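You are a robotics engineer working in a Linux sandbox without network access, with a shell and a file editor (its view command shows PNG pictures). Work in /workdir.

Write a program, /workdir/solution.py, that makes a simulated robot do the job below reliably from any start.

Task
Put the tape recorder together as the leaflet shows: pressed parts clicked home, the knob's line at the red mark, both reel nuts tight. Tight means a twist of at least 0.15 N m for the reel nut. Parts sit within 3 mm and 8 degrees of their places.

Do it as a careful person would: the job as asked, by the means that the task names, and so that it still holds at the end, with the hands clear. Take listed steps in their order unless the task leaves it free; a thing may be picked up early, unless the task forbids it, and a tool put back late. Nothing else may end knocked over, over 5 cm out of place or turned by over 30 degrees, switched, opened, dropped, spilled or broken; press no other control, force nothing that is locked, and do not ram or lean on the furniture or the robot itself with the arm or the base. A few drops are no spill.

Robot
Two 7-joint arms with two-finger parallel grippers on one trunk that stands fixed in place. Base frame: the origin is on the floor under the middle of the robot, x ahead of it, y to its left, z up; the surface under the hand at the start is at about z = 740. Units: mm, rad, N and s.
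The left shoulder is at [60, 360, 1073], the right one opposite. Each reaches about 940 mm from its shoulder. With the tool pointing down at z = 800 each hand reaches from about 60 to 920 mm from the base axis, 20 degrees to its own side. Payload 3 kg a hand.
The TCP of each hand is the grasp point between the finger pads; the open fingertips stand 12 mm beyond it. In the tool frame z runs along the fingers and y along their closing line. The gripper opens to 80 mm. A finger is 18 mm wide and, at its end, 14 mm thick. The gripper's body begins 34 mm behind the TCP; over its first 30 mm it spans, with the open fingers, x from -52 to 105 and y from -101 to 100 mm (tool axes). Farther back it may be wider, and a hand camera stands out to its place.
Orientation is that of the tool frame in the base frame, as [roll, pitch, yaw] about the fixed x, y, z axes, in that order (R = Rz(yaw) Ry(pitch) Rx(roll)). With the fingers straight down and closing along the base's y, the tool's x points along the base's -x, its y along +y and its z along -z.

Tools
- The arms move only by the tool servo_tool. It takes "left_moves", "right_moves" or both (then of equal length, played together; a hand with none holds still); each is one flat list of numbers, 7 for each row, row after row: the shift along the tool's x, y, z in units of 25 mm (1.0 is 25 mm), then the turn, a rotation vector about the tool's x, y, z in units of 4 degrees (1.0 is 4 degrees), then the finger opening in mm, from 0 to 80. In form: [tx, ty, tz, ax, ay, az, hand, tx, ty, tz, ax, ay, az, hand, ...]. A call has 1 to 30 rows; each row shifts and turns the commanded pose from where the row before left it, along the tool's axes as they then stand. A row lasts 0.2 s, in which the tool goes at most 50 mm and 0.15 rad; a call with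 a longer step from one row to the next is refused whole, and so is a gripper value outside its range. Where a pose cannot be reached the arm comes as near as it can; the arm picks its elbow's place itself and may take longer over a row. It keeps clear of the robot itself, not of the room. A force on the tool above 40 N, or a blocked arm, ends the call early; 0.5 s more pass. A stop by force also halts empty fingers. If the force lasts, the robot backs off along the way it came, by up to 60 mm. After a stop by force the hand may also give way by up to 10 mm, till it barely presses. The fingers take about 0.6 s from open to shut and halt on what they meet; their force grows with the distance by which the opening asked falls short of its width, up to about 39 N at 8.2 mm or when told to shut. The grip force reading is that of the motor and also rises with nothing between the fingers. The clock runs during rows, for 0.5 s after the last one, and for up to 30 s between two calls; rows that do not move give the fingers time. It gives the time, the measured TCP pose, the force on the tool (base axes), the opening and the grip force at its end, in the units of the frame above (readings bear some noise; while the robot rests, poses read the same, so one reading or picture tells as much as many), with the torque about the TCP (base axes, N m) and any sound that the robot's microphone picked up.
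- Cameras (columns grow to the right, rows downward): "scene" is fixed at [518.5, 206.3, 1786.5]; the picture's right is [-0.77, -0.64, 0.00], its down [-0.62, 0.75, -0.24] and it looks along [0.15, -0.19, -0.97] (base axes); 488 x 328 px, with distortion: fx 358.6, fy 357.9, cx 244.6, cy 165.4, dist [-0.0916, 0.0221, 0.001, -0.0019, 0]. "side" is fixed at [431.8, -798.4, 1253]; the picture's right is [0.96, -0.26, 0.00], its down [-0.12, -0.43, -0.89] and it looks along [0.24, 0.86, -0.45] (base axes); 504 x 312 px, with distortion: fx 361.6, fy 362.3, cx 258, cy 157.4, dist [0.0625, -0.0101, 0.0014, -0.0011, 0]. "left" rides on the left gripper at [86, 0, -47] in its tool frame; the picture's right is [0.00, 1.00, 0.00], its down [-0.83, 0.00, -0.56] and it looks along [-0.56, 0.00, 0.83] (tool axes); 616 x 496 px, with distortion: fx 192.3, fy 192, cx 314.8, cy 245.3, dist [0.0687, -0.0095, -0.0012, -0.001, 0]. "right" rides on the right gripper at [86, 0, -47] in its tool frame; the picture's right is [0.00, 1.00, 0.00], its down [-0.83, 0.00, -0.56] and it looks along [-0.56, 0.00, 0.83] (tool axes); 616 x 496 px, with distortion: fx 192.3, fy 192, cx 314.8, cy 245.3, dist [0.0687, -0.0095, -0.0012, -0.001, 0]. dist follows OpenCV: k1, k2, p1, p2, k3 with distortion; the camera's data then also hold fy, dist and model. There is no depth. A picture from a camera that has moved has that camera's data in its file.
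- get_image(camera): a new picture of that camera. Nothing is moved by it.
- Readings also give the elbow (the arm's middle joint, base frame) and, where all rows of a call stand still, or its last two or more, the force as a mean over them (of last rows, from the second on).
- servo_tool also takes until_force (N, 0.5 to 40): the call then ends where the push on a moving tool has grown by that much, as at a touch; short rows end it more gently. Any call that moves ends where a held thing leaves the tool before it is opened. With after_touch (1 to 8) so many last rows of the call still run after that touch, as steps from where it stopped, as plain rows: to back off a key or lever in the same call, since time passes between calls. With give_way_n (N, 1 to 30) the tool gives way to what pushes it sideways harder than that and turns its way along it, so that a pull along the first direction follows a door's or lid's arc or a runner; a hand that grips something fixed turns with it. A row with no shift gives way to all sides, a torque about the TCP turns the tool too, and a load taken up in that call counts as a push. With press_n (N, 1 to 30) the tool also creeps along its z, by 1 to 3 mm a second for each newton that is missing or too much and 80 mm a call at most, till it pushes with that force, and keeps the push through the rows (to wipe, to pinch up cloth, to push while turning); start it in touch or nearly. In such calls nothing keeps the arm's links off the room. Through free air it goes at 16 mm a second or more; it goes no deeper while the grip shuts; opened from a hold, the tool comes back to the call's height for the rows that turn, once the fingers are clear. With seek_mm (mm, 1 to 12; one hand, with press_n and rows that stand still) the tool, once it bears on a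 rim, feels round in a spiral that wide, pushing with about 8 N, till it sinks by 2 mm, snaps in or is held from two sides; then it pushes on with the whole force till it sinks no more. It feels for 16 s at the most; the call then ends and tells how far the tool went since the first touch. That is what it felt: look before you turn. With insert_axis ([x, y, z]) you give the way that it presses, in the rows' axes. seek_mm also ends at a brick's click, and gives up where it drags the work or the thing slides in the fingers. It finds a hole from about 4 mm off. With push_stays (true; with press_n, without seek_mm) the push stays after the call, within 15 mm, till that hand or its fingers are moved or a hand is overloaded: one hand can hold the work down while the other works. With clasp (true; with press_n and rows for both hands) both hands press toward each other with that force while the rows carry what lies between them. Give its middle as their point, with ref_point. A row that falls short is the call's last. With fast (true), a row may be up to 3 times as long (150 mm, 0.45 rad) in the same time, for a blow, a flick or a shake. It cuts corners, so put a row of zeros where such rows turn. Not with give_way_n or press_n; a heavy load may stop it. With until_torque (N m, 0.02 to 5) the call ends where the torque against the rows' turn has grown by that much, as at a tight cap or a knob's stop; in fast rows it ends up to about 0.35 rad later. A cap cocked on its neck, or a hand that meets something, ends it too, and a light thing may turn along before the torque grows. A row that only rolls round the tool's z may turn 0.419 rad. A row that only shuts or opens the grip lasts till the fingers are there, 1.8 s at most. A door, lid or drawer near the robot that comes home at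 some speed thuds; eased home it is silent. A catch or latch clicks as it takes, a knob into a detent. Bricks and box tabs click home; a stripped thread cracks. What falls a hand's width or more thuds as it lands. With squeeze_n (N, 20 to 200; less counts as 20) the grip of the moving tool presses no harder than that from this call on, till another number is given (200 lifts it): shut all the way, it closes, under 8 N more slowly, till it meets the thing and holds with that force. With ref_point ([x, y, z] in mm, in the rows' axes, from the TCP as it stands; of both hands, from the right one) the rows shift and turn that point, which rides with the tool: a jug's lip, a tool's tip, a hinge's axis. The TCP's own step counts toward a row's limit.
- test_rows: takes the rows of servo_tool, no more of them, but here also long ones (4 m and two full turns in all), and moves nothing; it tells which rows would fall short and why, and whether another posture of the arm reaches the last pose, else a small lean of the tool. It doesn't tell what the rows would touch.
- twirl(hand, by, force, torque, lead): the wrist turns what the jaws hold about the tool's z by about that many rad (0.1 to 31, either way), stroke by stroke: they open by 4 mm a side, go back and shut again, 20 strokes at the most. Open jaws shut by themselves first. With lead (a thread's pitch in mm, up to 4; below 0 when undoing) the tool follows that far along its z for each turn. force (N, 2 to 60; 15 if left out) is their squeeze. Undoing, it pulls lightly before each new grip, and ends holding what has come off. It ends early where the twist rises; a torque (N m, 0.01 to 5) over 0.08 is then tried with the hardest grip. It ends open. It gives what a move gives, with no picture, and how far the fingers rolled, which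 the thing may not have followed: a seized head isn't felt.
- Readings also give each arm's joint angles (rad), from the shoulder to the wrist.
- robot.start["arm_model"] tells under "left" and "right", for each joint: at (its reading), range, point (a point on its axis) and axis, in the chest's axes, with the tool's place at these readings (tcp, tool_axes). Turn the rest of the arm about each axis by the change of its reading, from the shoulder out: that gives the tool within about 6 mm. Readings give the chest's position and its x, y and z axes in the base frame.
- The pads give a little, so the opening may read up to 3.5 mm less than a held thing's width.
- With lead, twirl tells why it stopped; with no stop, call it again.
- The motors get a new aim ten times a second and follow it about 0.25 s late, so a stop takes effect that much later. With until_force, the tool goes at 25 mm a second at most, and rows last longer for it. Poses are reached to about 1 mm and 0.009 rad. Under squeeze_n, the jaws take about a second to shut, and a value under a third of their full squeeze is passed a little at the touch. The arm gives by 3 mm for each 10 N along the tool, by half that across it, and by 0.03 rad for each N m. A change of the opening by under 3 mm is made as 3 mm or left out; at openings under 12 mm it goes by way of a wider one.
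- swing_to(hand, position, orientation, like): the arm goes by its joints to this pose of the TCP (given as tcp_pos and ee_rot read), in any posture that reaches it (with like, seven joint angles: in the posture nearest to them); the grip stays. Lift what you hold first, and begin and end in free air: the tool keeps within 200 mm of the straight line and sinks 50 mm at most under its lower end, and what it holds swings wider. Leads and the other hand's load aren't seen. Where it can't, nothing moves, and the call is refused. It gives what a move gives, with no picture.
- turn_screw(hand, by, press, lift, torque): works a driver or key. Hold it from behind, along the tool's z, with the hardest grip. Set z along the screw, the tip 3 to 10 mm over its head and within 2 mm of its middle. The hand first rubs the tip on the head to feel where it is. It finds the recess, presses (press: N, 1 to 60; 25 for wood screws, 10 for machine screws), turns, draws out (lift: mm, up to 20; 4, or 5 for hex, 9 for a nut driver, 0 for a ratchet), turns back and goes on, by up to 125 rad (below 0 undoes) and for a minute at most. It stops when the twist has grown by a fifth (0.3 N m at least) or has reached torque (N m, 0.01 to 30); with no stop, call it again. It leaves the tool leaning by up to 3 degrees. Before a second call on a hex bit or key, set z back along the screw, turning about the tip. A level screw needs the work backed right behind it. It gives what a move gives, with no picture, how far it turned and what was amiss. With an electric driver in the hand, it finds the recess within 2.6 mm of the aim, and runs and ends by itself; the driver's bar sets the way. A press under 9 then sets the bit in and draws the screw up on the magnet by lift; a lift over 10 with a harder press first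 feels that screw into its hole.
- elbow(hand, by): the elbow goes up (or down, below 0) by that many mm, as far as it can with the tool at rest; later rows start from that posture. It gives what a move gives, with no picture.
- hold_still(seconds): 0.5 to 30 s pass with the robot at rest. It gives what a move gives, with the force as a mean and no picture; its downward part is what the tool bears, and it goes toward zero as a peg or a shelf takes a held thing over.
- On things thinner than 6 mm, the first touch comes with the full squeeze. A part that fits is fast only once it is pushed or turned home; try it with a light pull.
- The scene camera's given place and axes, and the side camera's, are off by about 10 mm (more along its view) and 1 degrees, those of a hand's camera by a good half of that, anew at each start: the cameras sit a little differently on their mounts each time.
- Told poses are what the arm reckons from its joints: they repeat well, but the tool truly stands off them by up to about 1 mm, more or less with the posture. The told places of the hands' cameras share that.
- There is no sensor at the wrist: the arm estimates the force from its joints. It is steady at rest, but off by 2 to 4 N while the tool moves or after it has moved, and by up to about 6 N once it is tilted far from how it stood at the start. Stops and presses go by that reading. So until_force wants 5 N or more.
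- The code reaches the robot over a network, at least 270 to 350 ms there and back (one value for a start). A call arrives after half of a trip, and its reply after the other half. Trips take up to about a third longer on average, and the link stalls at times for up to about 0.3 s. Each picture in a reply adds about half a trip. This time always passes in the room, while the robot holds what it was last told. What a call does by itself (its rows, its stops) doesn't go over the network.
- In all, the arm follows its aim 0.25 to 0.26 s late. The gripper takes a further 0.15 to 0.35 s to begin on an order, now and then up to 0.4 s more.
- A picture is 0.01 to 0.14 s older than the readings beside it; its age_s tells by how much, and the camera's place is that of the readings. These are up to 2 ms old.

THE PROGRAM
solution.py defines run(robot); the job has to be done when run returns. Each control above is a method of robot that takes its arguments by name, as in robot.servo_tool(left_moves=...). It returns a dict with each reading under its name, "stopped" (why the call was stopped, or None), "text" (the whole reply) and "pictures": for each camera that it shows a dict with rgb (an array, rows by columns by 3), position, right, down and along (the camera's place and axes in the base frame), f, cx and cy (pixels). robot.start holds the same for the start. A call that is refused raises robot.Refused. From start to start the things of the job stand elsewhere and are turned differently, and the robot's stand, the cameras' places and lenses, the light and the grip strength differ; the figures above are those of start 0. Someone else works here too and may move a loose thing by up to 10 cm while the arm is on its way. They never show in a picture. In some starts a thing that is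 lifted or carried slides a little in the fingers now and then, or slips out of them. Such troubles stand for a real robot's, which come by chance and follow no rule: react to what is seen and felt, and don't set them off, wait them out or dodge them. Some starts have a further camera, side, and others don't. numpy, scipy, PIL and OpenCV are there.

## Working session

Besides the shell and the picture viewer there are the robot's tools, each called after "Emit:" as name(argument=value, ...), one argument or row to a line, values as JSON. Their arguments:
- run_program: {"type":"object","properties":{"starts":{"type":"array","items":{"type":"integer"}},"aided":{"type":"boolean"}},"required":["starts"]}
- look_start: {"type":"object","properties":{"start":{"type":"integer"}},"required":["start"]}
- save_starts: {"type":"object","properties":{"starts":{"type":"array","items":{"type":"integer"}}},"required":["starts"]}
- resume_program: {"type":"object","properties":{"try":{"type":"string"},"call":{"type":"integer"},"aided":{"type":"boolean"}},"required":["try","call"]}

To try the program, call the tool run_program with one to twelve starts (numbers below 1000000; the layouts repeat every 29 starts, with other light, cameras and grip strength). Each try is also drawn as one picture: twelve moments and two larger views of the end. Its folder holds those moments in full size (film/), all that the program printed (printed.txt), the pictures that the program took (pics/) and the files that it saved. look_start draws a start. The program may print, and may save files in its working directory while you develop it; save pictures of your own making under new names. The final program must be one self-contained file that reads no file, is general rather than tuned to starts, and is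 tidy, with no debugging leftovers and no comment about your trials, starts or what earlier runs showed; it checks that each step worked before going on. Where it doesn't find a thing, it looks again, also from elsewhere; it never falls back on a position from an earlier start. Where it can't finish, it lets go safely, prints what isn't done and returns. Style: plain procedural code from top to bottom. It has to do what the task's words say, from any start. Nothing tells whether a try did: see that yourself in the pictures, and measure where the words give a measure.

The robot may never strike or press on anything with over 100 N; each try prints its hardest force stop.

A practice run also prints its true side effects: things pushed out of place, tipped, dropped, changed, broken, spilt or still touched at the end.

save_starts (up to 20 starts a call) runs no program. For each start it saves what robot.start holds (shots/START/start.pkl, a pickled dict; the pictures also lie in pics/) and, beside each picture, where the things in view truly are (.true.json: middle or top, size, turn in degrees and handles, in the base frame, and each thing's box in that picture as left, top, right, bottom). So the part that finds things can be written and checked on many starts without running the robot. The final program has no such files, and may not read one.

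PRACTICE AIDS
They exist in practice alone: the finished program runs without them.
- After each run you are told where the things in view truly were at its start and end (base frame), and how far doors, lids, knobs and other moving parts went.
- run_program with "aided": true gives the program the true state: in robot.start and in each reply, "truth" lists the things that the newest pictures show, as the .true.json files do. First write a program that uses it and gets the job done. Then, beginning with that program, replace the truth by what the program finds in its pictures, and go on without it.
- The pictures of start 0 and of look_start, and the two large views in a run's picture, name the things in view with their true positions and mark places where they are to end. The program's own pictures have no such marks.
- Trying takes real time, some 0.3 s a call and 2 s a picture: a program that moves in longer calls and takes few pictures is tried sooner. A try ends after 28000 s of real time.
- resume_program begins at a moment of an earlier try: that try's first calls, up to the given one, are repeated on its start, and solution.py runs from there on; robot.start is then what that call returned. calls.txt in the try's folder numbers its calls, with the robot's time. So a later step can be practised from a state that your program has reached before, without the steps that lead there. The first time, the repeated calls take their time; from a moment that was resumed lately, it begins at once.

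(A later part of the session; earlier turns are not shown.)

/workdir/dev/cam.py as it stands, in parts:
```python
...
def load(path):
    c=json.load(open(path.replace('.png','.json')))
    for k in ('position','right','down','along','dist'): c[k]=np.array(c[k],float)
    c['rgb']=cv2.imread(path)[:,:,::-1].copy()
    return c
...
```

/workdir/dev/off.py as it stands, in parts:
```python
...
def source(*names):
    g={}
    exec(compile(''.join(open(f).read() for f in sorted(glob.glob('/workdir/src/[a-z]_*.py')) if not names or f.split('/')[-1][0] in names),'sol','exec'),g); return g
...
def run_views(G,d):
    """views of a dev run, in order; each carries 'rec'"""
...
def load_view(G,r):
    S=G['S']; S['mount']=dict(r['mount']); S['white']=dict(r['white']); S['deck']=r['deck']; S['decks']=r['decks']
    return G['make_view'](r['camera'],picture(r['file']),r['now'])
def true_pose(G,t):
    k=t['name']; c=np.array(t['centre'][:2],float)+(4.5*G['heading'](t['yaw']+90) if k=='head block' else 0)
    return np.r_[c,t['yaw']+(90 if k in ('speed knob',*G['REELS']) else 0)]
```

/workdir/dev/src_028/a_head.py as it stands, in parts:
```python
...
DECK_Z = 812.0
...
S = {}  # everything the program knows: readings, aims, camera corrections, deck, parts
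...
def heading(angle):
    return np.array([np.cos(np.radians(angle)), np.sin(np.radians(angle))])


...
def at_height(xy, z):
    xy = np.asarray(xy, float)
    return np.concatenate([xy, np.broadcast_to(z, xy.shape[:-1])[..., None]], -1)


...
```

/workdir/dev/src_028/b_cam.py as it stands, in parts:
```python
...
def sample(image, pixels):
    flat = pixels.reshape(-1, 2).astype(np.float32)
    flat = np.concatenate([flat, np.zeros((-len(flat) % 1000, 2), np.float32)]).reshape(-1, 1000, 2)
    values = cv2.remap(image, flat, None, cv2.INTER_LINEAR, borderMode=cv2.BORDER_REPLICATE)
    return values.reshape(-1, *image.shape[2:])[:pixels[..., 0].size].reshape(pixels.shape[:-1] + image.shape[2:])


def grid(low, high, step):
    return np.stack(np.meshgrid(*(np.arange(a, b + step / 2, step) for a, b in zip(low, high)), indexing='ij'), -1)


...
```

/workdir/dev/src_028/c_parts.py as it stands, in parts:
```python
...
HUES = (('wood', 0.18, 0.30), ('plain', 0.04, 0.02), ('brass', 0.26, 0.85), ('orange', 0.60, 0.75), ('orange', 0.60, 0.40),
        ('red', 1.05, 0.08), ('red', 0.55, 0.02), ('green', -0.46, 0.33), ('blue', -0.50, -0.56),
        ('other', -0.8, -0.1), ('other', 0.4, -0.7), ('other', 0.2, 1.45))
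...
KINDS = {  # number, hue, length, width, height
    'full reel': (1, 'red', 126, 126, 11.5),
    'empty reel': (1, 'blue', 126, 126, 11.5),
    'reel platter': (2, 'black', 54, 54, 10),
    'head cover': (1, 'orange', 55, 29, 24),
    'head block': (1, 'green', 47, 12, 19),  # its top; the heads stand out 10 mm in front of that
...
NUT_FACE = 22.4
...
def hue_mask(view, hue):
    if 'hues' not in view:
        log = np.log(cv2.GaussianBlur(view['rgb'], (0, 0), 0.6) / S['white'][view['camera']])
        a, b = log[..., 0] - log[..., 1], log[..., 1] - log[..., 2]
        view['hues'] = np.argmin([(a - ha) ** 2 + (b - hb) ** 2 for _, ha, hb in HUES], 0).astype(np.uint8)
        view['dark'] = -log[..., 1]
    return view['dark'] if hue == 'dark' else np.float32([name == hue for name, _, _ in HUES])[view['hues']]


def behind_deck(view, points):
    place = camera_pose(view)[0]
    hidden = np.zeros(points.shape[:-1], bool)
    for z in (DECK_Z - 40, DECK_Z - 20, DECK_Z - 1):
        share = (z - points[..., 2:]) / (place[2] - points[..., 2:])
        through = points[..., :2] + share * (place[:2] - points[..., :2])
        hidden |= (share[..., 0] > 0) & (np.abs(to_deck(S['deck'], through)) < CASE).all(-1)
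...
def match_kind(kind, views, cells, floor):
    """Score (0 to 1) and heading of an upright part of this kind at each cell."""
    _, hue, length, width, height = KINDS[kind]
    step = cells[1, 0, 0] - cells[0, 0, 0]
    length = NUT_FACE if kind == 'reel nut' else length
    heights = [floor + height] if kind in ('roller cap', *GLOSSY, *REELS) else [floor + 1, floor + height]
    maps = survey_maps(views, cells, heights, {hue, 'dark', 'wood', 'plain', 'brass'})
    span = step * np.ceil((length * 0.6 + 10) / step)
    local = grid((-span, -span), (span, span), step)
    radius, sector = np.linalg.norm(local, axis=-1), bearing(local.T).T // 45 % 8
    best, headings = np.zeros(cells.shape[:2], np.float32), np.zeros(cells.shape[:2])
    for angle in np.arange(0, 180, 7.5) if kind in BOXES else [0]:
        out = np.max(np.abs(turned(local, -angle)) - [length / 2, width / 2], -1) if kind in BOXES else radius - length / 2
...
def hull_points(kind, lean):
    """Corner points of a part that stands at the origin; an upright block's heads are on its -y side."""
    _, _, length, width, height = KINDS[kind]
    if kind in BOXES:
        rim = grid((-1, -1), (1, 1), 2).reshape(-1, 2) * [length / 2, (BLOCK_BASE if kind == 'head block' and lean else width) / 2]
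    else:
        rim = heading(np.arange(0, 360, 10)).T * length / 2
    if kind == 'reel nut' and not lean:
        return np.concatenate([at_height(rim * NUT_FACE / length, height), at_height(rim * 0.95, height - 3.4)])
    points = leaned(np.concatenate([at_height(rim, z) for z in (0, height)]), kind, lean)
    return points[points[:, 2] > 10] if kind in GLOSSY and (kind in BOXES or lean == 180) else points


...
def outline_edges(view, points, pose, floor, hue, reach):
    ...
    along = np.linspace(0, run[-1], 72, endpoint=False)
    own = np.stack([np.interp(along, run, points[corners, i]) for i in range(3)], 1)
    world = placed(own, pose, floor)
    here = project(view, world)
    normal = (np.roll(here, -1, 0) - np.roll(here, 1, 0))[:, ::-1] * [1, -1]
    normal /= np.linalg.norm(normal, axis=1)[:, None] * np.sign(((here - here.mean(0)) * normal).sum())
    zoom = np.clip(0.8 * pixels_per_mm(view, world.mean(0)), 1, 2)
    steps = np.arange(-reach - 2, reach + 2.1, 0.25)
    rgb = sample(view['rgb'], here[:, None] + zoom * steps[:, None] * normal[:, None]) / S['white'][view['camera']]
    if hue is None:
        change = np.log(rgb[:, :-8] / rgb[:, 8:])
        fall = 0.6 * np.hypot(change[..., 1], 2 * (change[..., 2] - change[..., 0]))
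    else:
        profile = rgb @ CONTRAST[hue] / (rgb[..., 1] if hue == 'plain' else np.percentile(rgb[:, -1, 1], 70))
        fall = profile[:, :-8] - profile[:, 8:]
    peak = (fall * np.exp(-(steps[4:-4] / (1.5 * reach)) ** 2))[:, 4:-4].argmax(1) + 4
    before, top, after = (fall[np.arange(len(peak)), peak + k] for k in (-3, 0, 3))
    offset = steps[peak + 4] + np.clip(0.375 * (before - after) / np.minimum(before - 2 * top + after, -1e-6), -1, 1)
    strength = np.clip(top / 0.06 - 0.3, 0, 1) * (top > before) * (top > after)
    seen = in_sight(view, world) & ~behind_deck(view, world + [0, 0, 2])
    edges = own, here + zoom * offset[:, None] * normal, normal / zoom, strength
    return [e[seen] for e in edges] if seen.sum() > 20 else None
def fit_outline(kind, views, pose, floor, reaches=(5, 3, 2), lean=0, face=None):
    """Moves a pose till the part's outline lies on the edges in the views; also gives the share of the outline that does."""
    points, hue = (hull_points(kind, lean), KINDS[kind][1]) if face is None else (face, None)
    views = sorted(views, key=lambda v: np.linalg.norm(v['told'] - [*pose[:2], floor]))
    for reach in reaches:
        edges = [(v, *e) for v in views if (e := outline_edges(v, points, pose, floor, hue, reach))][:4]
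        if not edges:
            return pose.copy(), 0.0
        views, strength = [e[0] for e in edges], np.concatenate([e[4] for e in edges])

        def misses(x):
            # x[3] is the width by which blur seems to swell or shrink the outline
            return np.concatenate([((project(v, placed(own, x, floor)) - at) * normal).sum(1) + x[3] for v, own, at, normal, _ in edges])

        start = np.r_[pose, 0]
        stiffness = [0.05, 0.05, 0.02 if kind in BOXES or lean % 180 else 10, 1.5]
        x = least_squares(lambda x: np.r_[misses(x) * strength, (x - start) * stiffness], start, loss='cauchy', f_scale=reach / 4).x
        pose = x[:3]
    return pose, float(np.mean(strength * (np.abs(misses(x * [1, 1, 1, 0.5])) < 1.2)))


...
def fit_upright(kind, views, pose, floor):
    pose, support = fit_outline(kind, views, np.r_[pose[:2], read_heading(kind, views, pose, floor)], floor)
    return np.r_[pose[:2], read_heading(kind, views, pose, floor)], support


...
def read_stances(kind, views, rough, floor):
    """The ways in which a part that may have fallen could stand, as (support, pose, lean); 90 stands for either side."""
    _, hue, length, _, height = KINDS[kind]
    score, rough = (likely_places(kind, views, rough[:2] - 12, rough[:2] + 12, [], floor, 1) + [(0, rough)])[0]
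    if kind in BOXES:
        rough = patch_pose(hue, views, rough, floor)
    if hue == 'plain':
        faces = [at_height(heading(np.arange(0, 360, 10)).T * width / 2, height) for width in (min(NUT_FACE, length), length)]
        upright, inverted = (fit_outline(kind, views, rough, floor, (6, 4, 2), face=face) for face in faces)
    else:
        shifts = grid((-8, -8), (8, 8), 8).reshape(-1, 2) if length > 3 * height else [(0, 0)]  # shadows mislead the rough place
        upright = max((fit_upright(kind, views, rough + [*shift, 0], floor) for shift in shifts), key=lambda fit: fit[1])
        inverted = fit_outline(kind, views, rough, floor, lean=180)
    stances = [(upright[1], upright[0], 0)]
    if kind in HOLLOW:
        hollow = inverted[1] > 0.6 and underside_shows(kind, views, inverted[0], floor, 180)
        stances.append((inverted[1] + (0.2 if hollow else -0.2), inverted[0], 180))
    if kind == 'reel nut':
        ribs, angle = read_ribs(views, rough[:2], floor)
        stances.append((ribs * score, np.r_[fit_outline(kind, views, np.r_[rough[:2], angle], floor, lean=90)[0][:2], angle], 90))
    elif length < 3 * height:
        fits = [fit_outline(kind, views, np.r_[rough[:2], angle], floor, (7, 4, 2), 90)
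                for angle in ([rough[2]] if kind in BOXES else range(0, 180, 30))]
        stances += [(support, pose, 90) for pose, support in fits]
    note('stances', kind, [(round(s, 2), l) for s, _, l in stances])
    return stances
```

View /workdir/dev/m.png

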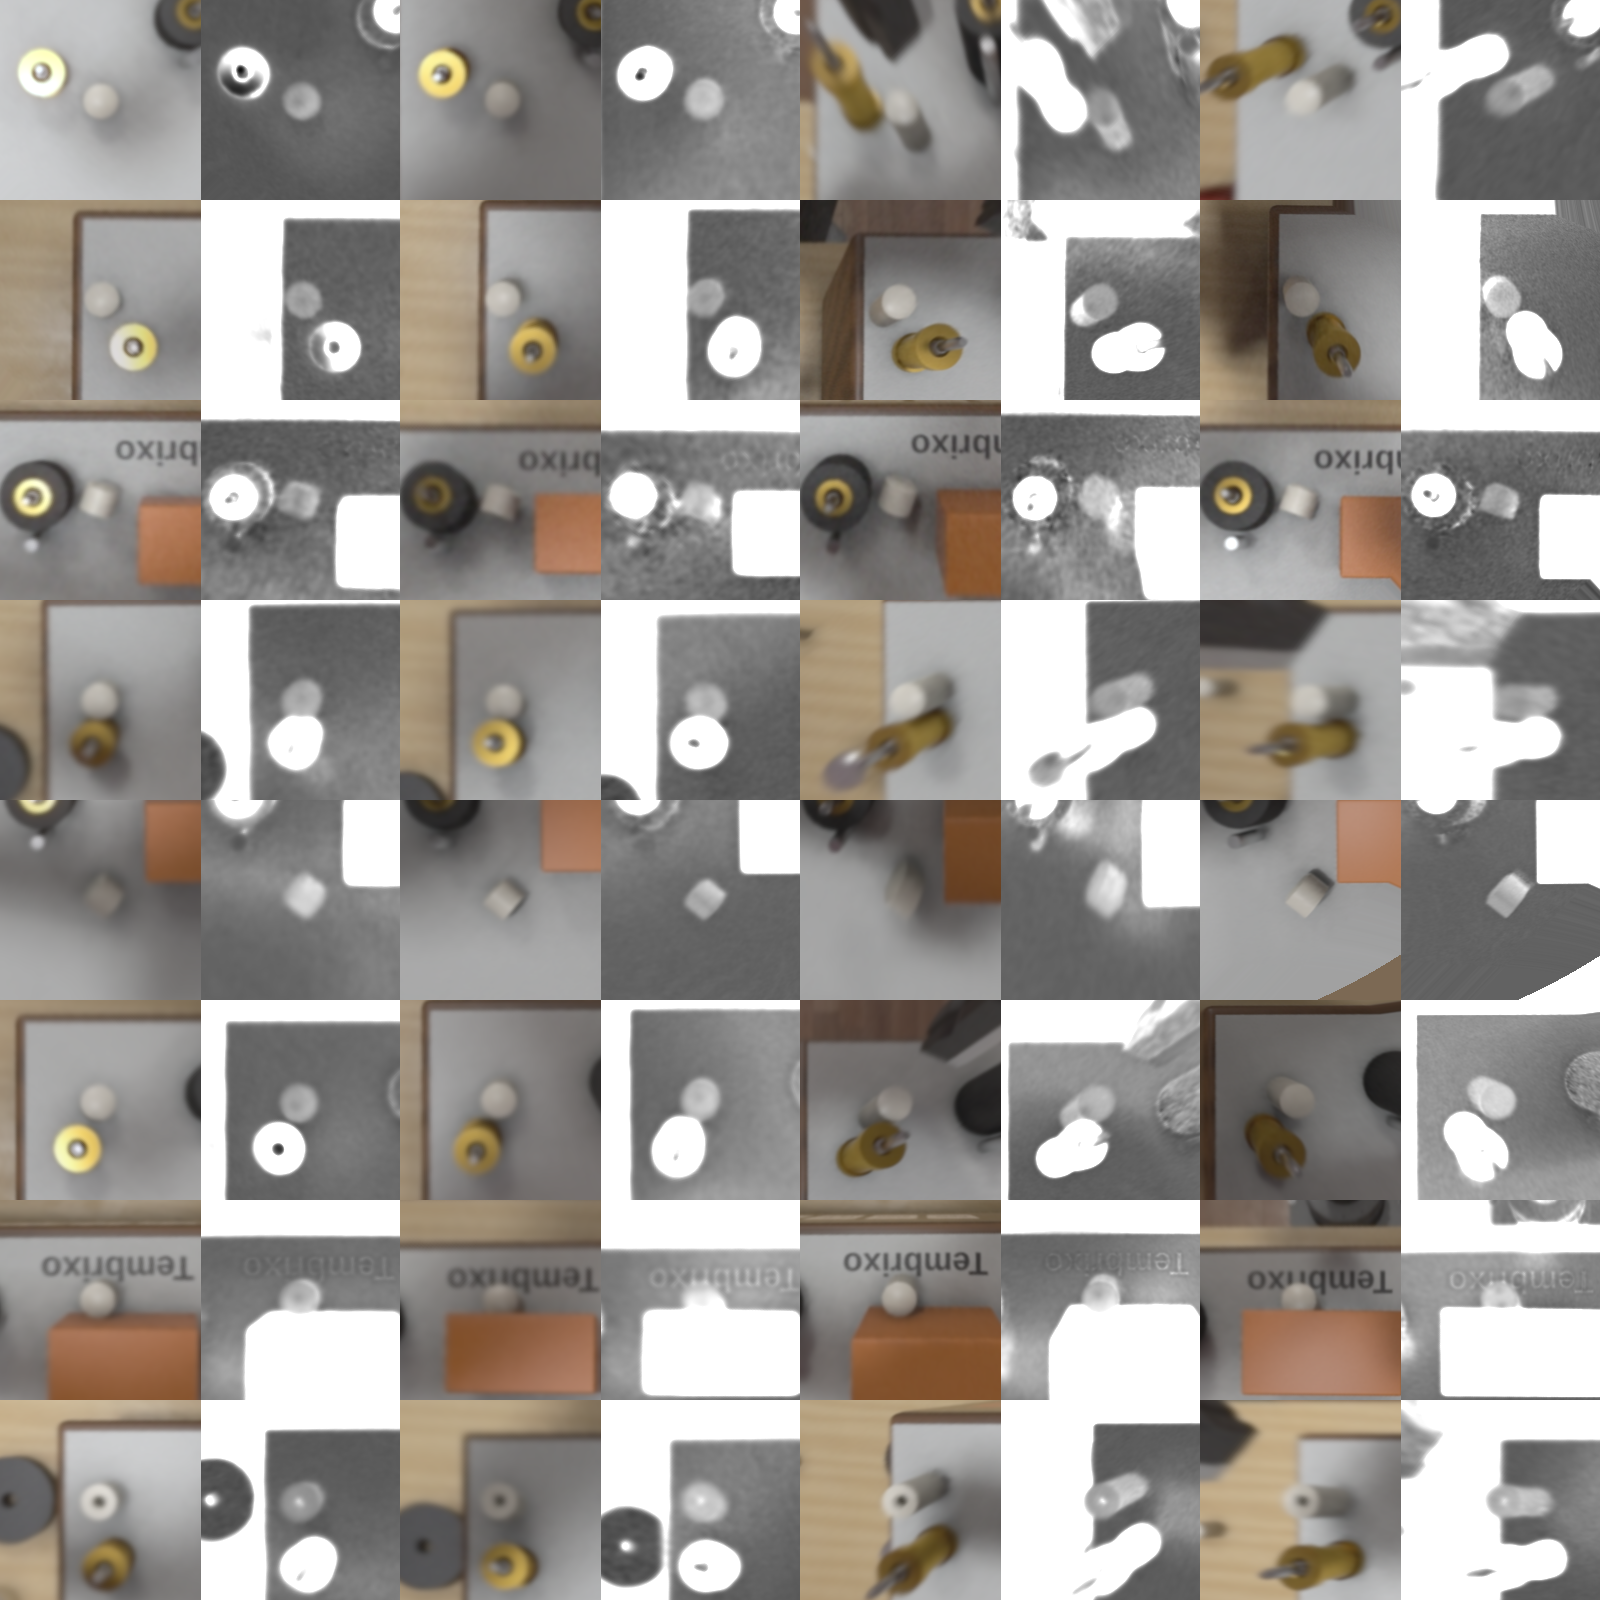

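```bash
cd /workdir && python - <<'EOF'
import re
p='src/c_parts.py'; s=open(p).read()
s=s.replace("""        view['dark'] = -log[..., 1]
    return view['dark'] if hue == 'dark' else np.float32([name == hue for name, _, _ in HUES])[view['hues']]
""","""        view['dark'] = -log[..., 1]
        warmth = a + b - 0.08 * view['dark']  # shadows are lit by the wooden table
        view['cream'] = np.clip(np.minimum((warmth - 0.03) / 0.05, (0.32 - warmth) / 0.1), 0, 1)
    return view[hue] if hue in ('dark', 'cream') else np.float32([name == hue for name, _, _ in HUES])[view['hues']]


def hue_on(kind, floor):
    \"\"\"A cap is paler than the table, but only a little warmer than the deck's plate.\"\"\"
    return 'cream' if kind == 'roller cap' and floor >= DECK_Z else KINDS[kind][1]
""")
s=s.replace("""    _, hue, length, width, height = KINDS[kind]
    step = cells[1, 0, 0] - cells[0, 0, 0]
""","""    _, _, length, width, height = KINDS[kind]
    hue, step = hue_on(kind, floor), cells[1, 0, 0] - cells[0, 0, 0]
""")
s=s.replace("""    rgb = sample(view['rgb'], here[:, None] + zoom * steps[:, None] * normal[:, None]) / S['white'][view['camera']]
    if hue is None:
        change = np.log(rgb[:, :-8] / rgb[:, 8:])
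        fall = 0.6 * np.hypot(change[..., 1], 2 * (change[..., 2] - change[..., 0]))
    else:
""","""    across = here[:, None] + zoom * steps[:, None] * normal[:, None]
    rgb = sample(view['rgb'], across) / S['white'][view['camera']]
    if hue is None:
        change = np.log(rgb[:, :-8] / rgb[:, 8:])
        fall = 0.6 * np.hypot(change[..., 1], 2 * (change[..., 2] - change[..., 0]))
    elif hue == 'cream':
        profile = 0.25 * sample(hue_mask(view, hue), across)
        fall = profile[:, :-8] - profile[:, 8:]
    else:
""")
s=s.replace("(hull_points(kind, lean), KINDS[kind][1]) if face is None","(hull_points(kind, lean), hue_on(kind, floor)) if face is None")
s=s.replace("""    _, hue, length, _, height = KINDS[kind]
    score, rough = (likely""","""    _, _, length, _, height = KINDS[kind]
    hue = hue_on(kind, floor)
    score, rough = (likely""")
open(p,'w').write(s)
EOF
cd dev && cat > w3.py <<'EOF'
from off import *
import os
G=source(*'abcdef'); S=G['S']; G['note']=lambda *a:None; cases=pickle.load(open('ondeck.pkl','rb'))
for k,v in cases.items():
    if k[2]==(680.0,46.0,819.0) or sys.argv[1] not in k[1]: continue
    d='/workdir/runs/'+k[0]; R=run_views(G,d); c=np.array(k[2]); kind=k[1]; floor=812 if c[2]<830 else 833.5
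    i0=v[0][0]; W=[load_view(G,R[i]) for i in (i0,i0+1)]
    S['edge']=545; S['room']=np.zeros((1,3)); sites=G['leaflet']()
    T={t['name']+str(t['centre']):t for i,_ in v for t in R[i]['truth']}.values()
    S['parts']=[dict(kind=t['name'],pose=true_pose(G,t),floor=t['centre'][2]-G['KINDS'][t['name']][4]/2,lean=0) for t in T if t['name'] in G['KINDS'] and np.linalg.norm(np.array(t['centre'])-c)>5]
    for p in S['parts']: p['floor']=740 if p['floor']<760 else p['floor']
    xy=W[0]['told'][:2]/2+W[1]['told'][:2]/2
    site=min((s for s in sites if s['kind']==kind),key=lambda s:np.linalg.norm(G['from_deck'](S['deck'],s['uv'])-c[:2]))
    part=dict(kind=kind,pose=np.r_[xy,0],floor=812,site=site,lean=0,fell=True)
    print(k,'uv',G['to_deck'](S['deck'],c[:2]).round()); print('  places',[(round(float(s),2),tuple((p[:2]-c[:2]).round().tolist()),f) for s,p,f in G['places_near'](part,W,220)])
    near=[i for i,_ in v if np.linalg.norm(load_view(G,R[i])['told']-c)<(125 if floor==812 else 130) and R[i]['now'][R[i]['camera']+'_grip_width']>70]
    pairs=[(i0,i0+1)]+[(i,i+1) for i in near if i+1 in near][:3]
    for a,b in pairs:
        V=[load_view(G,R[i]) for i in (a,b)]; o=[]
        for off in ((0,0),(3,-3),(-4,1)):
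            st=G['read_stances'](kind,V,np.r_[c[:2]+off,0],floor); best={}
            for s,p,l in st:
                if s>best.get(l,(-9,))[0]: best[l]=(s,p)
            o.append(' '.join('%d:%.2f(%.1f)'%(l,s,np.linalg.norm(p[:2]-c[:2])) for l,(s,p) in best.items()))
        print('   ',a,[round(np.linalg.norm(w['told']-c)) for w in V],' | '.join(o))
    o=[]
    for i,t in v:
        if R[i]['now'][R[i]['camera']+'_grip_width']<60:
            w=load_view(G,R[i]); lean=int(round(k[3]/90)*90); p,s=G['fit_outline'](kind,[w],np.r_[c[:2],t['yaw']],floor,(6,3,2),lean); o.append('%.2f(%.1f)'%(s,np.linalg.norm(p[:2]-c[:2])))
    print('    confirm',o[:5])
EOF
python w3.py cap
```

```text
('026_start54', 'roller cap', (665.0, -22.0, 818.0), 0) uv [ 94. -39.]
  places [(0.47, (0.0, 1.0), 812.0), (0.24, (142.0, 173.0), 812.0), (0.19, (130.0, 165.0), 812.0), (0.19, (-117.0, -59.0), 740.0)]
    150 [160, 166] 0:1.00(0.5) 180:0.80(0.5) 90:0.67(0.4) | 0:1.00(0.5) 180:0.80(0.5) 90:0.67(0.5) | 0:1.00(0.5) 180:0.80(0.5) 90:0.67(0.4)
    178 [103, 104] 0:0.72(0.4) 180:0.52(0.4) 90:0.65(0.5) | 0:0.72(0.4) 180:0.52(0.4) 90:0.66(0.5) | 0:0.72(0.4) 180:0.52(0.4) 90:0.64(0.8)
    confirm ['0.84(0.6)']
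('026_start63', 'roller cap', (642.0, -65.0, 818.0), 0) uv [131. -68.]
  places [(0.52, (-2.0, -1.0), 812.0), (0.36, (20.0, -29.0), 740.0), (0.35, (2.0, -29.0), 740.0), (0.21, (160.0, 191.0), 812.0)]
    176 [162, 166] 0:0.77(0.7) 180:0.57(0.7) 90:0.57(0.7) | 0:0.76(0.7) 180:0.56(0.7) 90:0.62(0.3) | 0:0.77(0.7) 180:0.57(0.7) 90:0.60(0.6)
    182 [89, 79] 0:0.74(0.3) 180:0.54(0.3) 90:0.63(0.7) | 0:0.73(0.3) 180:0.53(0.3) 90:0.62(0.7) | 0:0.74(0.3) 180:0.54(0.3) 90:0.62(0.7)
    183 [79, 98] 0:0.76(0.3) 180:0.56(0.3) 90:0.73(0.6) | 0:0.69(0.3) 180:0.49(0.3) 90:0.72(0.6) | 0:0.69(0.4) 180:0.49(0.4) 90:0.71(0.6)
    184 [98, 79] 0:0.72(0.7) 180:0.52(0.7) 90:0.58(1.3) | 0:0.74(0.7) 180:0.54(0.7) 90:0.60(1.4) | 0:0.73(0.6) 180:0.53(0.6) 90:0.58(1.0)
    confirm ['0.76(1.1)']
('026_start78', 'roller cap', (640.0, 44.0, 819.0), 90) uv [ 32. -73.]
  places [(0.43, (-0.0, -1.0), 812.0), (0.18, (164.0, 17.0), 812.0), (0.17, (164.0, -7.0), 812.0), (0.14, (96.0, 247.0), 740.0)]
    117 [162, 167] 0:0.76(1.0) 180:0.56(1.0) 90:0.85(1.0) | 0:0.77(1.0) 180:0.57(1.0) 90:0.85(1.1) | 0:0.76(1.0) 180:0.56(1.0) 90:0.84(1.1)
    119 [120, 111] 0:0.67(1.0) 180:0.47(1.0) 90:0.81(1.1) | 0:0.67(1.0) 180:0.47(1.0) 90:0.81(1.0) | 0:0.66(1.0) 180:0.46(1.0) 90:0.80(1.0)
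    123 [115, 114] 0:0.69(1.2) 180:0.49(1.2) 90:0.85(1.0) | 0:0.71(1.2) 180:0.51(1.2) 90:0.85(1.0) | 0:0.70(1.2) 180:0.50(1.2) 90:0.85(1.0)
    124 [114, 102] 0:0.70(1.3) 180:0.50(1.3) 90:0.84(1.2) | 0:0.72(1.3) 180:0.52(1.3) 90:0.83(1.1) | 0:0.72(1.2) 180:0.52(1.2) 90:0.83(1.1)
    confirm ['0.60(2.3)']
('026_start81', 'roller cap', (645.0, -22.0, 818.0), 0) uv [117. -67.]
  places [(0.42, (1.0, 0.0), 812.0), (0.22, (155.0, -16.0), 812.0), (0.19, (157.0, 34.0), 812.0), (0.15, (-95.0, 1.0), 740.0)]
    92 [169, 170] 0:0.70(1.1) 180:0.50(1.1) 90:0.65(0.6) | 0:0.72(1.0) 180:0.52(1.0) 90:0.65(0.6) | 0:0.71(1.0) 180:0.51(1.0) 90:0.66(0.6)
    98 [103, 102] 0:0.78(0.8) 180:0.58(0.8) 90:0.67(0.7) | 0:0.78(0.8) 180:0.58(0.8) 90:0.67(0.8) | 0:0.78(0.7) 180:0.58(0.7) 90:0.67(0.5)
    105 [84, 84] 0:0.72(0.8) 180:0.52(0.8) 90:0.58(0.5) | 0:0.70(0.8) 180:0.50(0.8) 90:0.59(0.6) | 0:0.71(0.8) 180:0.51(0.8) 90:0.56(0.5)
    125 [101, 103] 0:0.85(0.8) 180:0.65(0.8) 90:0.71(1.0) | 0:0.85(0.8) 180:0.65(0.8) 90:0.68(0.8) | 0:0.83(0.7) 180:0.63(0.7) 90:0.70(1.0)
    confirm ['0.83(0.7)', '0.88(0.7)']
('027_start107', 'roller cap', (680.0, 43.0, 819.0), 86) uv [ 33. -32.]
  places [(0.43, (-1.0, 2.0), 812.0), (0.21, (-47.0, -18.0), 826.3), (0.18, (119.0, -94.0), 812.0), (0.17, (121.0, 10.0), 812.0)]
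    110 [174, 162] 0:0.57(0.8) 180:0.37(0.8) 90:0.81(0.7) | 0:0.53(0.8) 180:0.33(0.8) 90:0.80(0.7) | 0:0.53(0.8) 180:0.33(0.8) 90:0.83(0.7)
    137 [110, 100] 0:0.70(0.8) 180:0.50(0.8) 90:0.88(0.5) | 0:0.71(1.0) 180:0.51(1.0) 90:0.88(0.5) | 0:0.70(1.0) 180:0.50(1.0) 90:0.87(0.5)
    138 [100, 99] 0:0.58(0.5) 180:0.38(0.5) 90:0.72(0.6) | 0:0.58(0.5) 180:0.38(0.5) 90:0.72(0.6) | 0:0.56(0.5) 180:0.36(0.5) 90:0.73(0.6)
    153 [98, 116] 0:0.57(2.1) 180:0.37(2.1) 90:0.90(1.1) | 0:0.58(2.2) 180:0.38(2.2) 90:0.88(1.1) | 0:0.58(2.1) 180:0.38(2.1) 90:0.93(1.1)
    confirm ['0.00(0.0)', '0.00(0.0)', '0.00(0.0)', '0.00(0.0)', '0.00(0.0)']
('027_start92', 'roller cap', (640.0, -45.0, 818.0), 0) uv [109. -70.]
  places [(0.57, (12.0, -49.0), 740.0), (0.48, (0.0, -0.0), 812.0), (0.2, (162.0, 166.0), 812.0), (0.18, (-94.0, -65.0), 740.0)]
    89 [162, 164] 0:0.94(0.8) 180:0.74(0.8) 90:0.72(1.0) | 0:0.94(0.8) 180:0.74(0.8) 90:0.71(0.9) | 0:0.94(0.8) 180:0.74(0.8) 90:0.70(0.9)
    91 [103, 92] 0:0.64(0.9) 180:0.44(0.9) 90:0.57(1.2) | 0:0.64(0.8) 180:0.44(0.8) 90:0.58(1.3) | 0:0.66(0.8) 180:0.46(0.8) 90:0.58(1.3)
    92 [92, 103] 0:0.74(0.8) 180:0.54(0.8) 90:0.61(1.1) | 0:0.74(0.8) 180:0.54(0.8) 90:0.61(1.2) | 0:0.75(0.8) 180:0.55(0.8) 90:0.59(1.3)
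    93 [103, 102] 0:0.79(0.9) 180:0.59(0.9) 90:0.63(0.7) | 0:0.78(0.9) 180:0.58(0.9) 90:0.67(0.7) | 0:0.78(0.9) 180:0.58(0.9) 90:0.66(0.9)
    confirm ['0.82(0.7)', '0.85(0.9)']
('027_start92', 'roller cap', (629.0, 64.0, 818.0), 0) uv [ -0. -80.]
  places [(0.43, (-1.0, 1.0), 812.0), (0.17, (167.0, 129.0), 812.0), (0.17, (187.0, -123.0), 812.0), (0.16, (87.0, 236.0), 740.0)]
    105 [165, 170] 0:0.63(1.1) 180:0.43(1.1) 90:0.60(1.6) | 0:0.64(1.0) 180:0.44(1.0) 90:0.58(1.7) | 0:0.63(1.0) 180:0.43(1.0) 90:0.61(1.5)
    107 [103, 102] 0:0.69(0.8) 180:0.49(0.8) 90:0.58(0.9) | 0:0.68(1.0) 180:0.48(1.0) 90:0.58(1.0) | 0:0.69(1.0) 180:0.49(1.0) 90:0.58(1.1)
    112 [103, 103] 0:0.74(1.0) 180:0.54(1.0) 90:0.62(0.8) | 0:0.74(1.0) 180:0.54(1.0) 90:0.63(0.8) | 0:0.75(0.9) 180:0.55(0.9) 90:0.61(0.8)
    confirm ['0.85(1.7)', '0.88(1.4)']
('027_start95', 'roller cap', (632.0, -8.0, 818.0), 180) uv [121. -77.]
  places [(0.39, (-0.0, -0.0), 812.0), (0.21, (164.0, -12.0), 812.0), (0.18, (166.0, 10.0), 812.0), (0.12, (-84.0, 85.0), 740.0)]
    101 [169, 176] 0:0.79(1.8) 180:0.99(1.8) 90:0.69(1.2) | 0:0.81(1.8) 180:1.01(1.8) 90:0.68(1.6) | 0:0.79(1.8) 180:0.99(1.8) 90:0.70(1.2)
    121 [103, 103] 0:0.67(0.8) 180:0.87(0.8) 90:0.67(0.2) | 0:0.67(0.8) 180:0.87(0.8) 90:0.65(0.6) | 0:0.67(0.7) 180:0.87(0.7) 90:0.67(0.2)
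    129 [84, 123] 0:0.74(1.6) 180:0.94(1.6) 90:0.79(0.6) | 0:0.81(1.6) 180:1.01(1.6) 90:0.79(0.2) | 0:0.81(1.6) 180:1.01(1.6) 90:0.78(0.6)
    130 [123, 78] 0:0.62(0.5) 180:0.82(0.5) 90:0.63(0.8) | 0:0.60(0.5) 180:0.80(0.5) 90:0.65(0.8) | 0:0.61(0.5) 180:0.81(0.5) 90:0.65(0.8)
    confirm ['0.93(1.7)', '0.96(1.6)']
```

```bash
cd /workdir/dev && python w3.py nut; python - <<'EOF'
import re
p='/workdir/src/c_parts.py'; s=open(p).read()
old=s[s.index("    if hue == 'plain':\n        faces"):s.index("    stances = [(upright[1]")]
new='''    shifts = grid((-1, -1), (1, 1), 1).reshape(-1, 2)  # shadows mislead the rough place
    starts = [rough + [*(shift * length / 7), 0] for shift in shifts]
    upright = [fit_upright(kind, views, start, floor) for start in (starts if length > 3 * height else [rough])]
    inverted = [fit_outline(kind, views, rough, floor, lean=180)]
    if KINDS[kind][1] == 'plain':
        for fits, across in ((upright, min(NUT_FACE, length)), (inverted, length)):
            face = at_height(heading(np.arange(0, 360, 10)).T * across / 2, height)
            fits[hue == 'cream':] = [fit_outline(kind, views, start, floor, (4, 2, 2), face=face) for start in starts]
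    upright, inverted = (max(fits, key=lambda fit: fit[1]) for fits in (upright, inverted))
'''
s=s.replace(old,new); open(p,'w').write(s)
EOF
echo; python w3.py nut | grep -v 'places\|confirm'; python w3.py cap | grep -v 'places\|confirm' | cut -c1-130
```

```text
('023_start8', 'reel nut', (737.0, -6.0, 841.0), 0) uv [118.  25.]
  places [(0.43, (0.0, -1.0), 833.5), (0.36, (42.0, 103.0), 833.5), (0.32, (-32.0, -1.0), 833.5), (0.29, (58.0, 113.0), 812.0)]
    193 [150, 147] 0:0.64(1.6) 180:0.38(1.8) 90:0.08(3.9) | 0:0.65(1.6) 180:0.37(1.8) 90:0.13(4.5) | 0:0.59(1.5) 180:0.42(1.8) 90:0.07(4.0)
    217 [99, 102] 0:0.74(0.9) 180:0.42(0.7) 90:0.16(0.8) | 0:0.74(0.9) 180:0.42(1.0) 90:0.16(2.3) | 0:0.65(0.7) 180:0.43(0.8) 90:0.16(0.7)
    confirm ['0.16(9.6)']
('026_start66', 'reel nut', (741.0, 222.0, 841.0), 0) uv [-108.   30.]
  places [(0.37, (1.0, 1.0), 833.5), (0.31, (-41.0, 17.0), 833.5), (0.29, (-87.0, -149.0), 812.0), (0.28, (-113.0, -141.0), 812.0)]
    203 [142, 143] 0:0.32(0.2) 180:0.49(1.5) 90:0.02(0.7) | 0:0.28(0.2) 180:0.52(1.6) 90:0.10(2.6) | 0:0.29(0.2) 180:0.49(1.5) 90:0.03(0.9)
    225 [100, 101] 0:0.42(0.9) 180:0.55(1.9) 90:0.08(2.6) | 0:0.40(1.0) 180:0.55(1.9) 90:0.04(2.5) | 0:0.41(0.9) 180:0.55(1.9) 90:0.07(2.5)
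    231 [101, 102] 0:0.50(0.9) 180:0.49(1.5) 90:0.07(2.1) | 0:0.48(1.1) 180:0.48(1.5) 90:0.02(2.3) | 0:0.50(0.9) 180:0.49(1.5) 90:0.06(2.4)
    confirm ['0.00(0.0)', '0.00(0.0)', '0.00(0.0)', '0.00(0.0)', '0.00(0.0)']
('026_start81', 'reel nut', (775.0, 203.0, 836.0), 30) uv [-107.   64.]
  places [(0.36, (-87.0, 17.0), 812.0), (0.35, (-1.0, -1.0), 833.5), (0.31, (-71.0, 7.0), 833.5), (0.3, (21.0, 17.0), 833.5)]
    459 [152, 142] 0:0.58(1.5) 180:0.25(2.0) 90:0.34(1.7) | 0:0.55(1.5) 180:0.26(0.3) 90:0.37(1.5) | 0:0.54(1.5) 180:0.24(1.9) 90:0.37(2.1)
    487 [93, 94] 0:0.58(3.0) 180:0.42(3.7) 90:0.36(4.1) | 0:0.58(3.0) 180:0.43(3.6) 90:0.36(4.7) | 0:0.59(2.9) 180:0.38(3.6) 90:0.35(3.1)
    confirm []
('027_start107', 'reel nut', (669.0, 29.0, 826.0), 124) uv [ 47. -43.]
  places [(0.32, (-40.0, 146.0), 812.0), (0.31, (-0.0, -6.0), 812.0), (0.3, (-42.0, 90.0), 812.0), (0.26, (96.0, -40.0), 833.5)]
    201 [154, 171] 0:0.52(3.6) 180:0.21(0.6) 90:0.10(5.8) | 0:0.45(3.9) 180:-0.01(3.4) 90:0.10(7.8) | 0:0.52(3.5) 180:0.16(0.2) 90:0.10(5.8)
    203 [96, 94] 0:0.32(13.1) 180:0.15(13.5) 90:0.16(12.6) | 0:0.28(13.1) 180:0.13(13.7) 90:0.20(13.4) | 0:0.46(5.1) 180:0.35(2.3) 90:0.15(11.9)
    221 [106, 125] 0:0.49(12.2) 180:0.21(11.3) 90:0.36(12.0) | 0:0.43(13.0) 180:0.20(11.4) 90:0.37(12.8) | 0:0.44(18.7) 180:0.15(19.3) 90:0.30(16.8)
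    229 [90, 105] 0:0.27(15.1) 180:0.12(13.8) 90:0.18(12.4) | 0:0.29(13.3) 180:0.06(13.1) 90:0.15(13.1) | 0:0.53(4.0) 180:0.32(0.7) 90:0.08(3.2)
    confirm []
('027_start68', 'reel nut', (725.0, 192.0, 841.0), 0) uv [-113.   14.]
  places [(0.38, (1.0, 2.0), 833.5), (0.32, (63.0, 12.0), 833.5), (0.3, (-100.0, -145.0), 812.0), (0.27, (61.0, -94.0), 833.5)]
    159 [140, 142] 0:0.73(1.2) 180:0.48(0.4) 90:0.05(2.4) | 0:0.73(1.2) 180:0.49(0.4) 90:0.06(0.9) | 0:0.73(1.2) 180:0.49(0.4) 90:0.04(2.2)
    161 [101, 102] 0:0.56(0.5) 180:0.54(0.8) 90:0.03(1.0) | 0:0.56(0.7) 180:0.54(0.8) 90:0.02(0.8) | 0:0.55(0.5) 180:0.54(0.7) 90:0.03(0.9)
    162 [102, 99] 0:0.54(0.8) 180:0.69(0.3) 90:0.37(2.5) | 0:0.57(0.8) 180:0.68(0.3) 90:0.33(1.9) | 0:0.56(0.8) 180:0.69(0.3) 90:0.30(2.1)
    179 [101, 102] 0:0.57(0.5) 180:0.54(0.7) 90:0.01(1.1) | 0:0.58(0.5) 180:0.54(0.7) 90:0.03(2.4) | 0:0.58(0.6) 180:0.54(0.7) 90:0.02(2.1)
    confirm ['0.56(1.8)']
('027_start68', 'reel nut', (743.0, 208.0, 841.0), 0) uv [-129.   32.]
  places [(0.4, (-1.0, -4.0), 833.5), (0.3, (47.0, -4.0), 833.5), (0.3, (-116.0, -161.0), 812.0), (0.26, (39.0, -112.0), 833.5)]
    192 [143, 139] 0:0.76(1.0) 180:0.40(1.9) 90:0.04(3.3) | 0:0.77(1.0) 180:0.40(2.0) 90:0.07(2.0) | 0:0.76(1.0) 180:0.40(1.9) 90:0.03(3.3)
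    194 [102, 100] 0:0.84(0.9) 180:0.35(1.4) 90:0.18(5.0) | 0:0.34(21.5) 180:0.16(22.9) 90:0.17(20.8) | 0:0.85(0.9) 180:0.46(0.4) 90:0.17(4.1)
    195 [100, 95] 0:0.68(1.0) 180:0.65(0.5) 90:0.14(3.3) | 0:0.33(4.7) 180:0.19(7.1) 90:0.24(6.1) | 0:0.68(1.0) 180:0.63(0.5) 90:0.23(3.1)
    196 [95, 117] 0:0.97(0.9) 180:0.43(1.8) 90:0.21(4.7) | 0:0.97(1.0) 180:0.42(1.9) 90:0.36(3.6) | 0:0.67(1.0) 180:0.43(1.7) 90:0.28(5.0)
    confirm ['0.74(0.9)']

('023_start8', 'reel nut', (737.0, -6.0, 841.0), 0) uv [118.  25.]
    193 [150, 147] 0:0.75(0.8) 180:0.49(2.5) 90:0.08(3.9) | 0:0.74(0.8) 180:0.47(2.5) 90:0.13(4.5) | 0:0.74(0.8) 180:0.49(2.5) 90:0.07(4.0)
    217 [99, 102] 0:0.78(0.9) 180:0.59(1.7) 90:0.16(0.8) | 0:0.78(0.9) 180:0.59(1.7) 90:0.16(2.3) | 0:0.79(0.9) 180:0.57(1.7) 90:0.16(0.7)
('026_start66', 'reel nut', (741.0, 222.0, 841.0), 0) uv [-108.   30.]
    203 [142, 143] 0:0.77(0.3) 180:0.50(1.6) 90:0.02(0.7) | 0:0.76(0.3) 180:0.51(1.6) 90:0.10(2.6) | 0:0.76(0.3) 180:0.52(1.6) 90:0.03(0.9)
    225 [100, 101] 0:0.79(0.5) 180:0.56(1.9) 90:0.08(2.6) | 0:0.78(0.5) 180:0.56(1.9) 90:0.04(2.5) | 0:0.81(0.5) 180:0.56(1.9) 90:0.07(2.5)
    231 [101, 102] 0:0.83(0.5) 180:0.52(1.7) 90:0.07(2.1) | 0:0.83(0.5) 180:0.51(1.6) 90:0.02(2.3) | 0:0.81(0.5) 180:0.53(1.8) 90:0.06(2.4)
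('026_start81', 'reel nut', (775.0, 203.0, 836.0), 30) uv [-107.   64.]
    459 [152, 142] 0:0.62(1.6) 180:0.38(2.7) 90:0.34(1.7) | 0:0.61(1.6) 180:0.38(2.7) 90:0.37(1.5) | 0:0.60(1.7) 180:0.37(2.7) 90:0.37(2.1)
    487 [93, 94] 0:0.60(2.9) 180:0.40(3.8) 90:0.36(4.1) | 0:0.60(2.8) 180:0.40(3.7) 90:0.36(4.7) | 0:0.60(2.8) 180:0.40(3.7) 90:0.35(3.1)
('027_start107', 'reel nut', (669.0, 29.0, 826.0), 124) uv [ 47. -43.]
    201 [154, 171] 0:0.52(3.6) 180:0.22(0.3) 90:0.10(5.8) | 0:0.52(3.7) 180:0.26(0.2) 90:0.10(7.8) | 0:0.51(3.6) 180:0.27(0.6) 90:0.10(5.8)
    203 [96, 94] 0:0.48(5.7) 180:0.17(8.7) 90:0.16(12.6) | 0:0.47(5.7) 180:0.17(14.1) 90:0.20(13.4) | 0:0.56(3.9) 180:0.37(2.1) 90:0.15(11.9)
    221 [106, 125] 0:0.52(15.5) 180:0.31(14.6) 90:0.36(12.0) | 0:0.51(11.7) 180:0.32(13.7) 90:0.37(12.8) | 0:0.48(20.0) 180:0.30(13.8) 90:0.30(16.8)
    229 [90, 105] 0:0.50(5.6) 180:0.17(13.6) 90:0.18(12.4) | 0:0.43(5.8) 180:0.19(5.6) 90:0.15(13.1) | 0:0.61(4.0) 180:0.39(1.6) 90:0.08(3.2)
('027_start68', 'reel nut', (725.0, 192.0, 841.0), 0) uv [-113.   14.]
    159 [140, 142] 0:0.79(1.3) 180:0.48(0.5) 90:0.05(2.4) | 0:0.78(1.2) 180:0.51(0.3) 90:0.06(0.9) | 0:0.84(1.2) 180:0.48(0.5) 90:0.04(2.2)
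    161 [101, 102] 0:0.78(1.2) 180:0.54(0.8) 90:0.03(1.0) | 0:0.78(1.2) 180:0.55(0.8) 90:0.02(0.8) | 0:0.78(1.2) 180:0.55(0.8) 90:0.03(0.9)
    162 [102, 99] 0:0.79(1.9) 180:0.69(0.3) 90:0.37(2.5) | 0:0.79(1.9) 180:0.69(0.3) 90:0.33(1.9) | 0:0.78(1.9) 180:0.69(0.3) 90:0.30(2.1)
    179 [101, 102] 0:0.76(1.0) 180:0.55(0.7) 90:0.01(1.1) | 0:0.76(1.0) 180:0.55(0.7) 90:0.03(2.4) | 0:0.76(1.0) 180:0.54(0.7) 90:0.02(2.1)
('027_start68', 'reel nut', (743.0, 208.0, 841.0), 0) uv [-129.   32.]
    192 [143, 139] 0:0.82(0.9) 180:0.47(2.0) 90:0.04(3.3) | 0:0.81(0.9) 180:0.49(2.0) 90:0.07(2.0) | 0:0.81(0.9) 180:0.47(2.3) 90:0.03(3.3)
    194 [102, 100] 0:0.85(0.9) 180:0.53(0.4) 90:0.18(5.0) | 0:0.45(23.2) 180:0.22(24.0) 90:0.17(20.8) | 0:0.84(0.9) 180:0.54(0.4) 90:0.17(4.1)
    195 [100, 95] 0:0.81(1.0) 180:0.63(0.4) 90:0.14(3.3) | 0:0.70(1.1) 180:0.63(0.5) 90:0.24(6.1) | 0:0.80(1.0) 180:0.67(0.5) 90:0.23(3.1)
    196 [95, 117] 0:0.98(0.9) 180:0.54(1.6) 90:0.21(4.7) | 0:0.98(0.9) 180:0.51(1.6) 90:0.36(3.6) | 0:0.98(0.9) 180:0.51(1.6) 90:0.28(5.0)
('026_start54', 'roller cap', (665.0, -22.0, 818.0), 0) uv [ 94. -39.]
    150 [160, 166] 0:1.00(0.5) 180:0.80(0.5) 90:0.67(0.4) | 0:1.00(0.5) 180:0.80(0.5) 90:0.67(0.5) | 0:1.00(0.5) 180:0.80(0.5) 90:
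    178 [103, 104] 0:0.98(0.4) 180:0.78(0.4) 90:0.65(0.5) | 0:0.98(0.4) 180:0.78(0.4) 90:0.66(0.5) | 0:0.98(0.4) 180:0.78(0.4) 90:
('026_start63', 'roller cap', (642.0, -65.0, 818.0), 0) uv [131. -68.]
    176 [162, 166] 0:0.87(0.8) 180:0.67(0.8) 90:0.57(0.7) | 0:0.87(0.8) 180:0.67(0.8) 90:0.62(0.3) | 0:0.87(0.8) 180:0.67(0.8) 90:
    182 [89, 79] 0:0.74(0.3) 180:0.54(0.3) 90:0.63(0.7) | 0:0.73(0.3) 180:0.53(0.3) 90:0.62(0.7) | 0:0.74(0.3) 180:0.54(0.3) 90:0.
    183 [79, 98] 0:0.92(0.6) 180:0.72(0.6) 90:0.73(0.6) | 0:0.92(0.6) 180:0.72(0.6) 90:0.72(0.6) | 0:0.92(0.6) 180:0.72(0.6) 90:0.
    184 [98, 79] 0:0.90(0.1) 180:0.70(0.1) 90:0.58(1.3) | 0:0.90(0.1) 180:0.70(0.1) 90:0.60(1.4) | 0:0.89(0.1) 180:0.69(0.1) 90:0.
('026_start78', 'roller cap', (640.0, 44.0, 819.0), 90) uv [ 32. -73.]
    117 [162, 167] 0:0.76(1.0) 180:0.56(1.0) 90:0.85(1.0) | 0:0.77(1.0) 180:0.57(1.0) 90:0.85(1.1) | 0:0.76(1.0) 180:0.56(1.0) 90:
    119 [120, 111] 0:0.70(1.2) 180:0.50(1.2) 90:0.81(1.1) | 0:0.68(1.2) 180:0.48(1.2) 90:0.81(1.0) | 0:0.68(1.2) 180:0.48(1.2) 90:
    123 [115, 114] 0:0.78(1.7) 180:0.58(1.7) 90:0.85(1.0) | 0:0.77(1.7) 180:0.57(1.7) 90:0.85(1.0) | 0:0.77(1.6) 180:0.57(1.6) 90:
    124 [114, 102] 0:0.76(1.6) 180:0.56(1.6) 90:0.84(1.2) | 0:0.74(1.6) 180:0.54(1.6) 90:0.83(1.1) | 0:0.76(1.6) 180:0.56(1.6) 90:
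('026_start81', 'roller cap', (645.0, -22.0, 818.0), 0) uv [117. -67.]
    92 [169, 170] 0:0.70(1.1) 180:0.50(1.1) 90:0.65(0.6) | 0:0.72(1.0) 180:0.52(1.0) 90:0.65(0.6) | 0:0.71(1.0) 180:0.51(1.0) 90:0
    98 [103, 102] 0:0.88(0.7) 180:0.68(0.7) 90:0.67(0.7) | 0:0.87(0.6) 180:0.67(0.6) 90:0.67(0.8) | 0:0.88(0.6) 180:0.68(0.6) 90:0
    105 [84, 84] 0:0.96(0.4) 180:0.76(0.4) 90:0.58(0.5) | 0:0.96(0.4) 180:0.76(0.4) 90:0.59(0.6) | 0:0.96(0.4) 180:0.76(0.4) 90:0.
    125 [101, 103] 0:0.96(0.7) 180:0.76(0.7) 90:0.71(1.0) | 0:0.96(0.7) 180:0.76(0.7) 90:0.68(0.8) | 0:0.96(0.7) 180:0.76(0.7) 90:
('027_start107', 'roller cap', (680.0, 43.0, 819.0), 86) uv [ 33. -32.]
    110 [174, 162] 0:0.63(1.1) 180:0.43(1.1) 90:0.81(0.7) | 0:0.62(1.1) 180:0.42(1.1) 90:0.80(0.7) | 0:0.63(1.1) 180:0.43(1.1) 90:
    137 [110, 100] 0:0.87(0.4) 180:0.67(0.4) 90:0.88(0.5) | 0:0.85(0.4) 180:0.65(0.4) 90:0.88(0.5) | 0:0.85(0.3) 180:0.65(0.3) 90:
    138 [100, 99] 0:0.86(0.3) 180:0.66(0.3) 90:0.72(0.6) | 0:0.86(0.3) 180:0.66(0.3) 90:0.72(0.6) | 0:0.87(0.3) 180:0.67(0.3) 90:0
    153 [98, 116] 0:0.69(1.3) 180:0.49(1.3) 90:0.90(1.1) | 0:0.70(1.3) 180:0.50(1.3) 90:0.88(1.1) | 0:0.71(1.3) 180:0.51(1.3) 90:0
('027_start92', 'roller cap', (640.0, -45.0, 818.0), 0) uv [109. -70.]
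    89 [162, 164] 0:0.94(0.8) 180:0.74(0.8) 90:0.72(1.0) | 0:0.94(0.8) 180:0.74(0.8) 90:0.71(0.9) | 0:0.94(0.8) 180:0.74(0.8) 90:0
    91 [103, 92] 0:0.89(1.5) 180:0.69(1.5) 90:0.57(1.2) | 0:0.88(1.5) 180:0.68(1.5) 90:0.58(1.3) | 0:0.88(1.6) 180:0.68(1.6) 90:0.
    92 [92, 103] 0:0.99(1.5) 180:0.79(1.5) 90:0.61(1.1) | 0:0.99(1.5) 180:0.79(1.5) 90:0.61(1.2) | 0:0.99(1.5) 180:0.79(1.5) 90:0.
    93 [103, 102] 0:0.85(1.5) 180:0.65(1.5) 90:0.63(0.7) | 0:0.85(1.5) 180:0.65(1.5) 90:0.67(0.7) | 0:0.89(1.1) 180:0.69(1.1) 90:0
('027_start92', 'roller cap', (629.0, 64.0, 818.0), 0) uv [ -0. -80.]
    105 [165, 170] 0:0.81(0.9) 180:0.61(0.9) 90:0.60(1.6) | 0:0.78(1.0) 180:0.58(1.0) 90:0.58(1.7) | 0:0.78(1.0) 180:0.58(1.0) 90:
    107 [103, 102] 0:0.85(0.7) 180:0.65(0.7) 90:0.58(0.9) | 0:0.85(0.7) 180:0.65(0.7) 90:0.58(1.0) | 0:0.85(0.7) 180:0.65(0.7) 90:
    112 [103, 103] 0:0.86(0.8) 180:0.66(0.8) 90:0.62(0.8) | 0:0.86(0.8) 180:0.66(0.8) 90:0.63(0.8) | 0:0.86(0.8) 180:0.66(0.8) 90:
('027_start95', 'roller cap', (632.0, -8.0, 818.0), 180) uv [121. -77.]
    101 [169, 176] 0:1.00(0.7) 180:1.20(0.7) 90:0.69(1.2) | 0:1.00(0.7) 180:1.20(0.7) 90:0.68(1.6) | 0:0.99(0.7) 180:1.19(0.7) 90:
    121 [103, 103] 0:0.93(0.3) 180:1.13(0.3) 90:0.67(0.2) | 0:0.93(0.3) 180:1.13(0.3) 90:0.65(0.6) | 0:0.93(0.3) 180:1.13(0.3) 90:
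    129 [84, 123] 0:0.83(0.5) 180:1.03(0.5) 90:0.79(0.6) | 0:0.84(0.5) 180:1.04(0.5) 90:0.79(0.2) | 0:0.83(0.5) 180:1.03(0.5) 90:0
    130 [123, 78] 0:0.86(0.7) 180:1.06(0.7) 90:0.63(0.8) | 0:0.84(0.7) 180:1.04(0.7) 90:0.65(0.8) | 0:0.85(0.7) 180:1.05(0.7) 90:0
```

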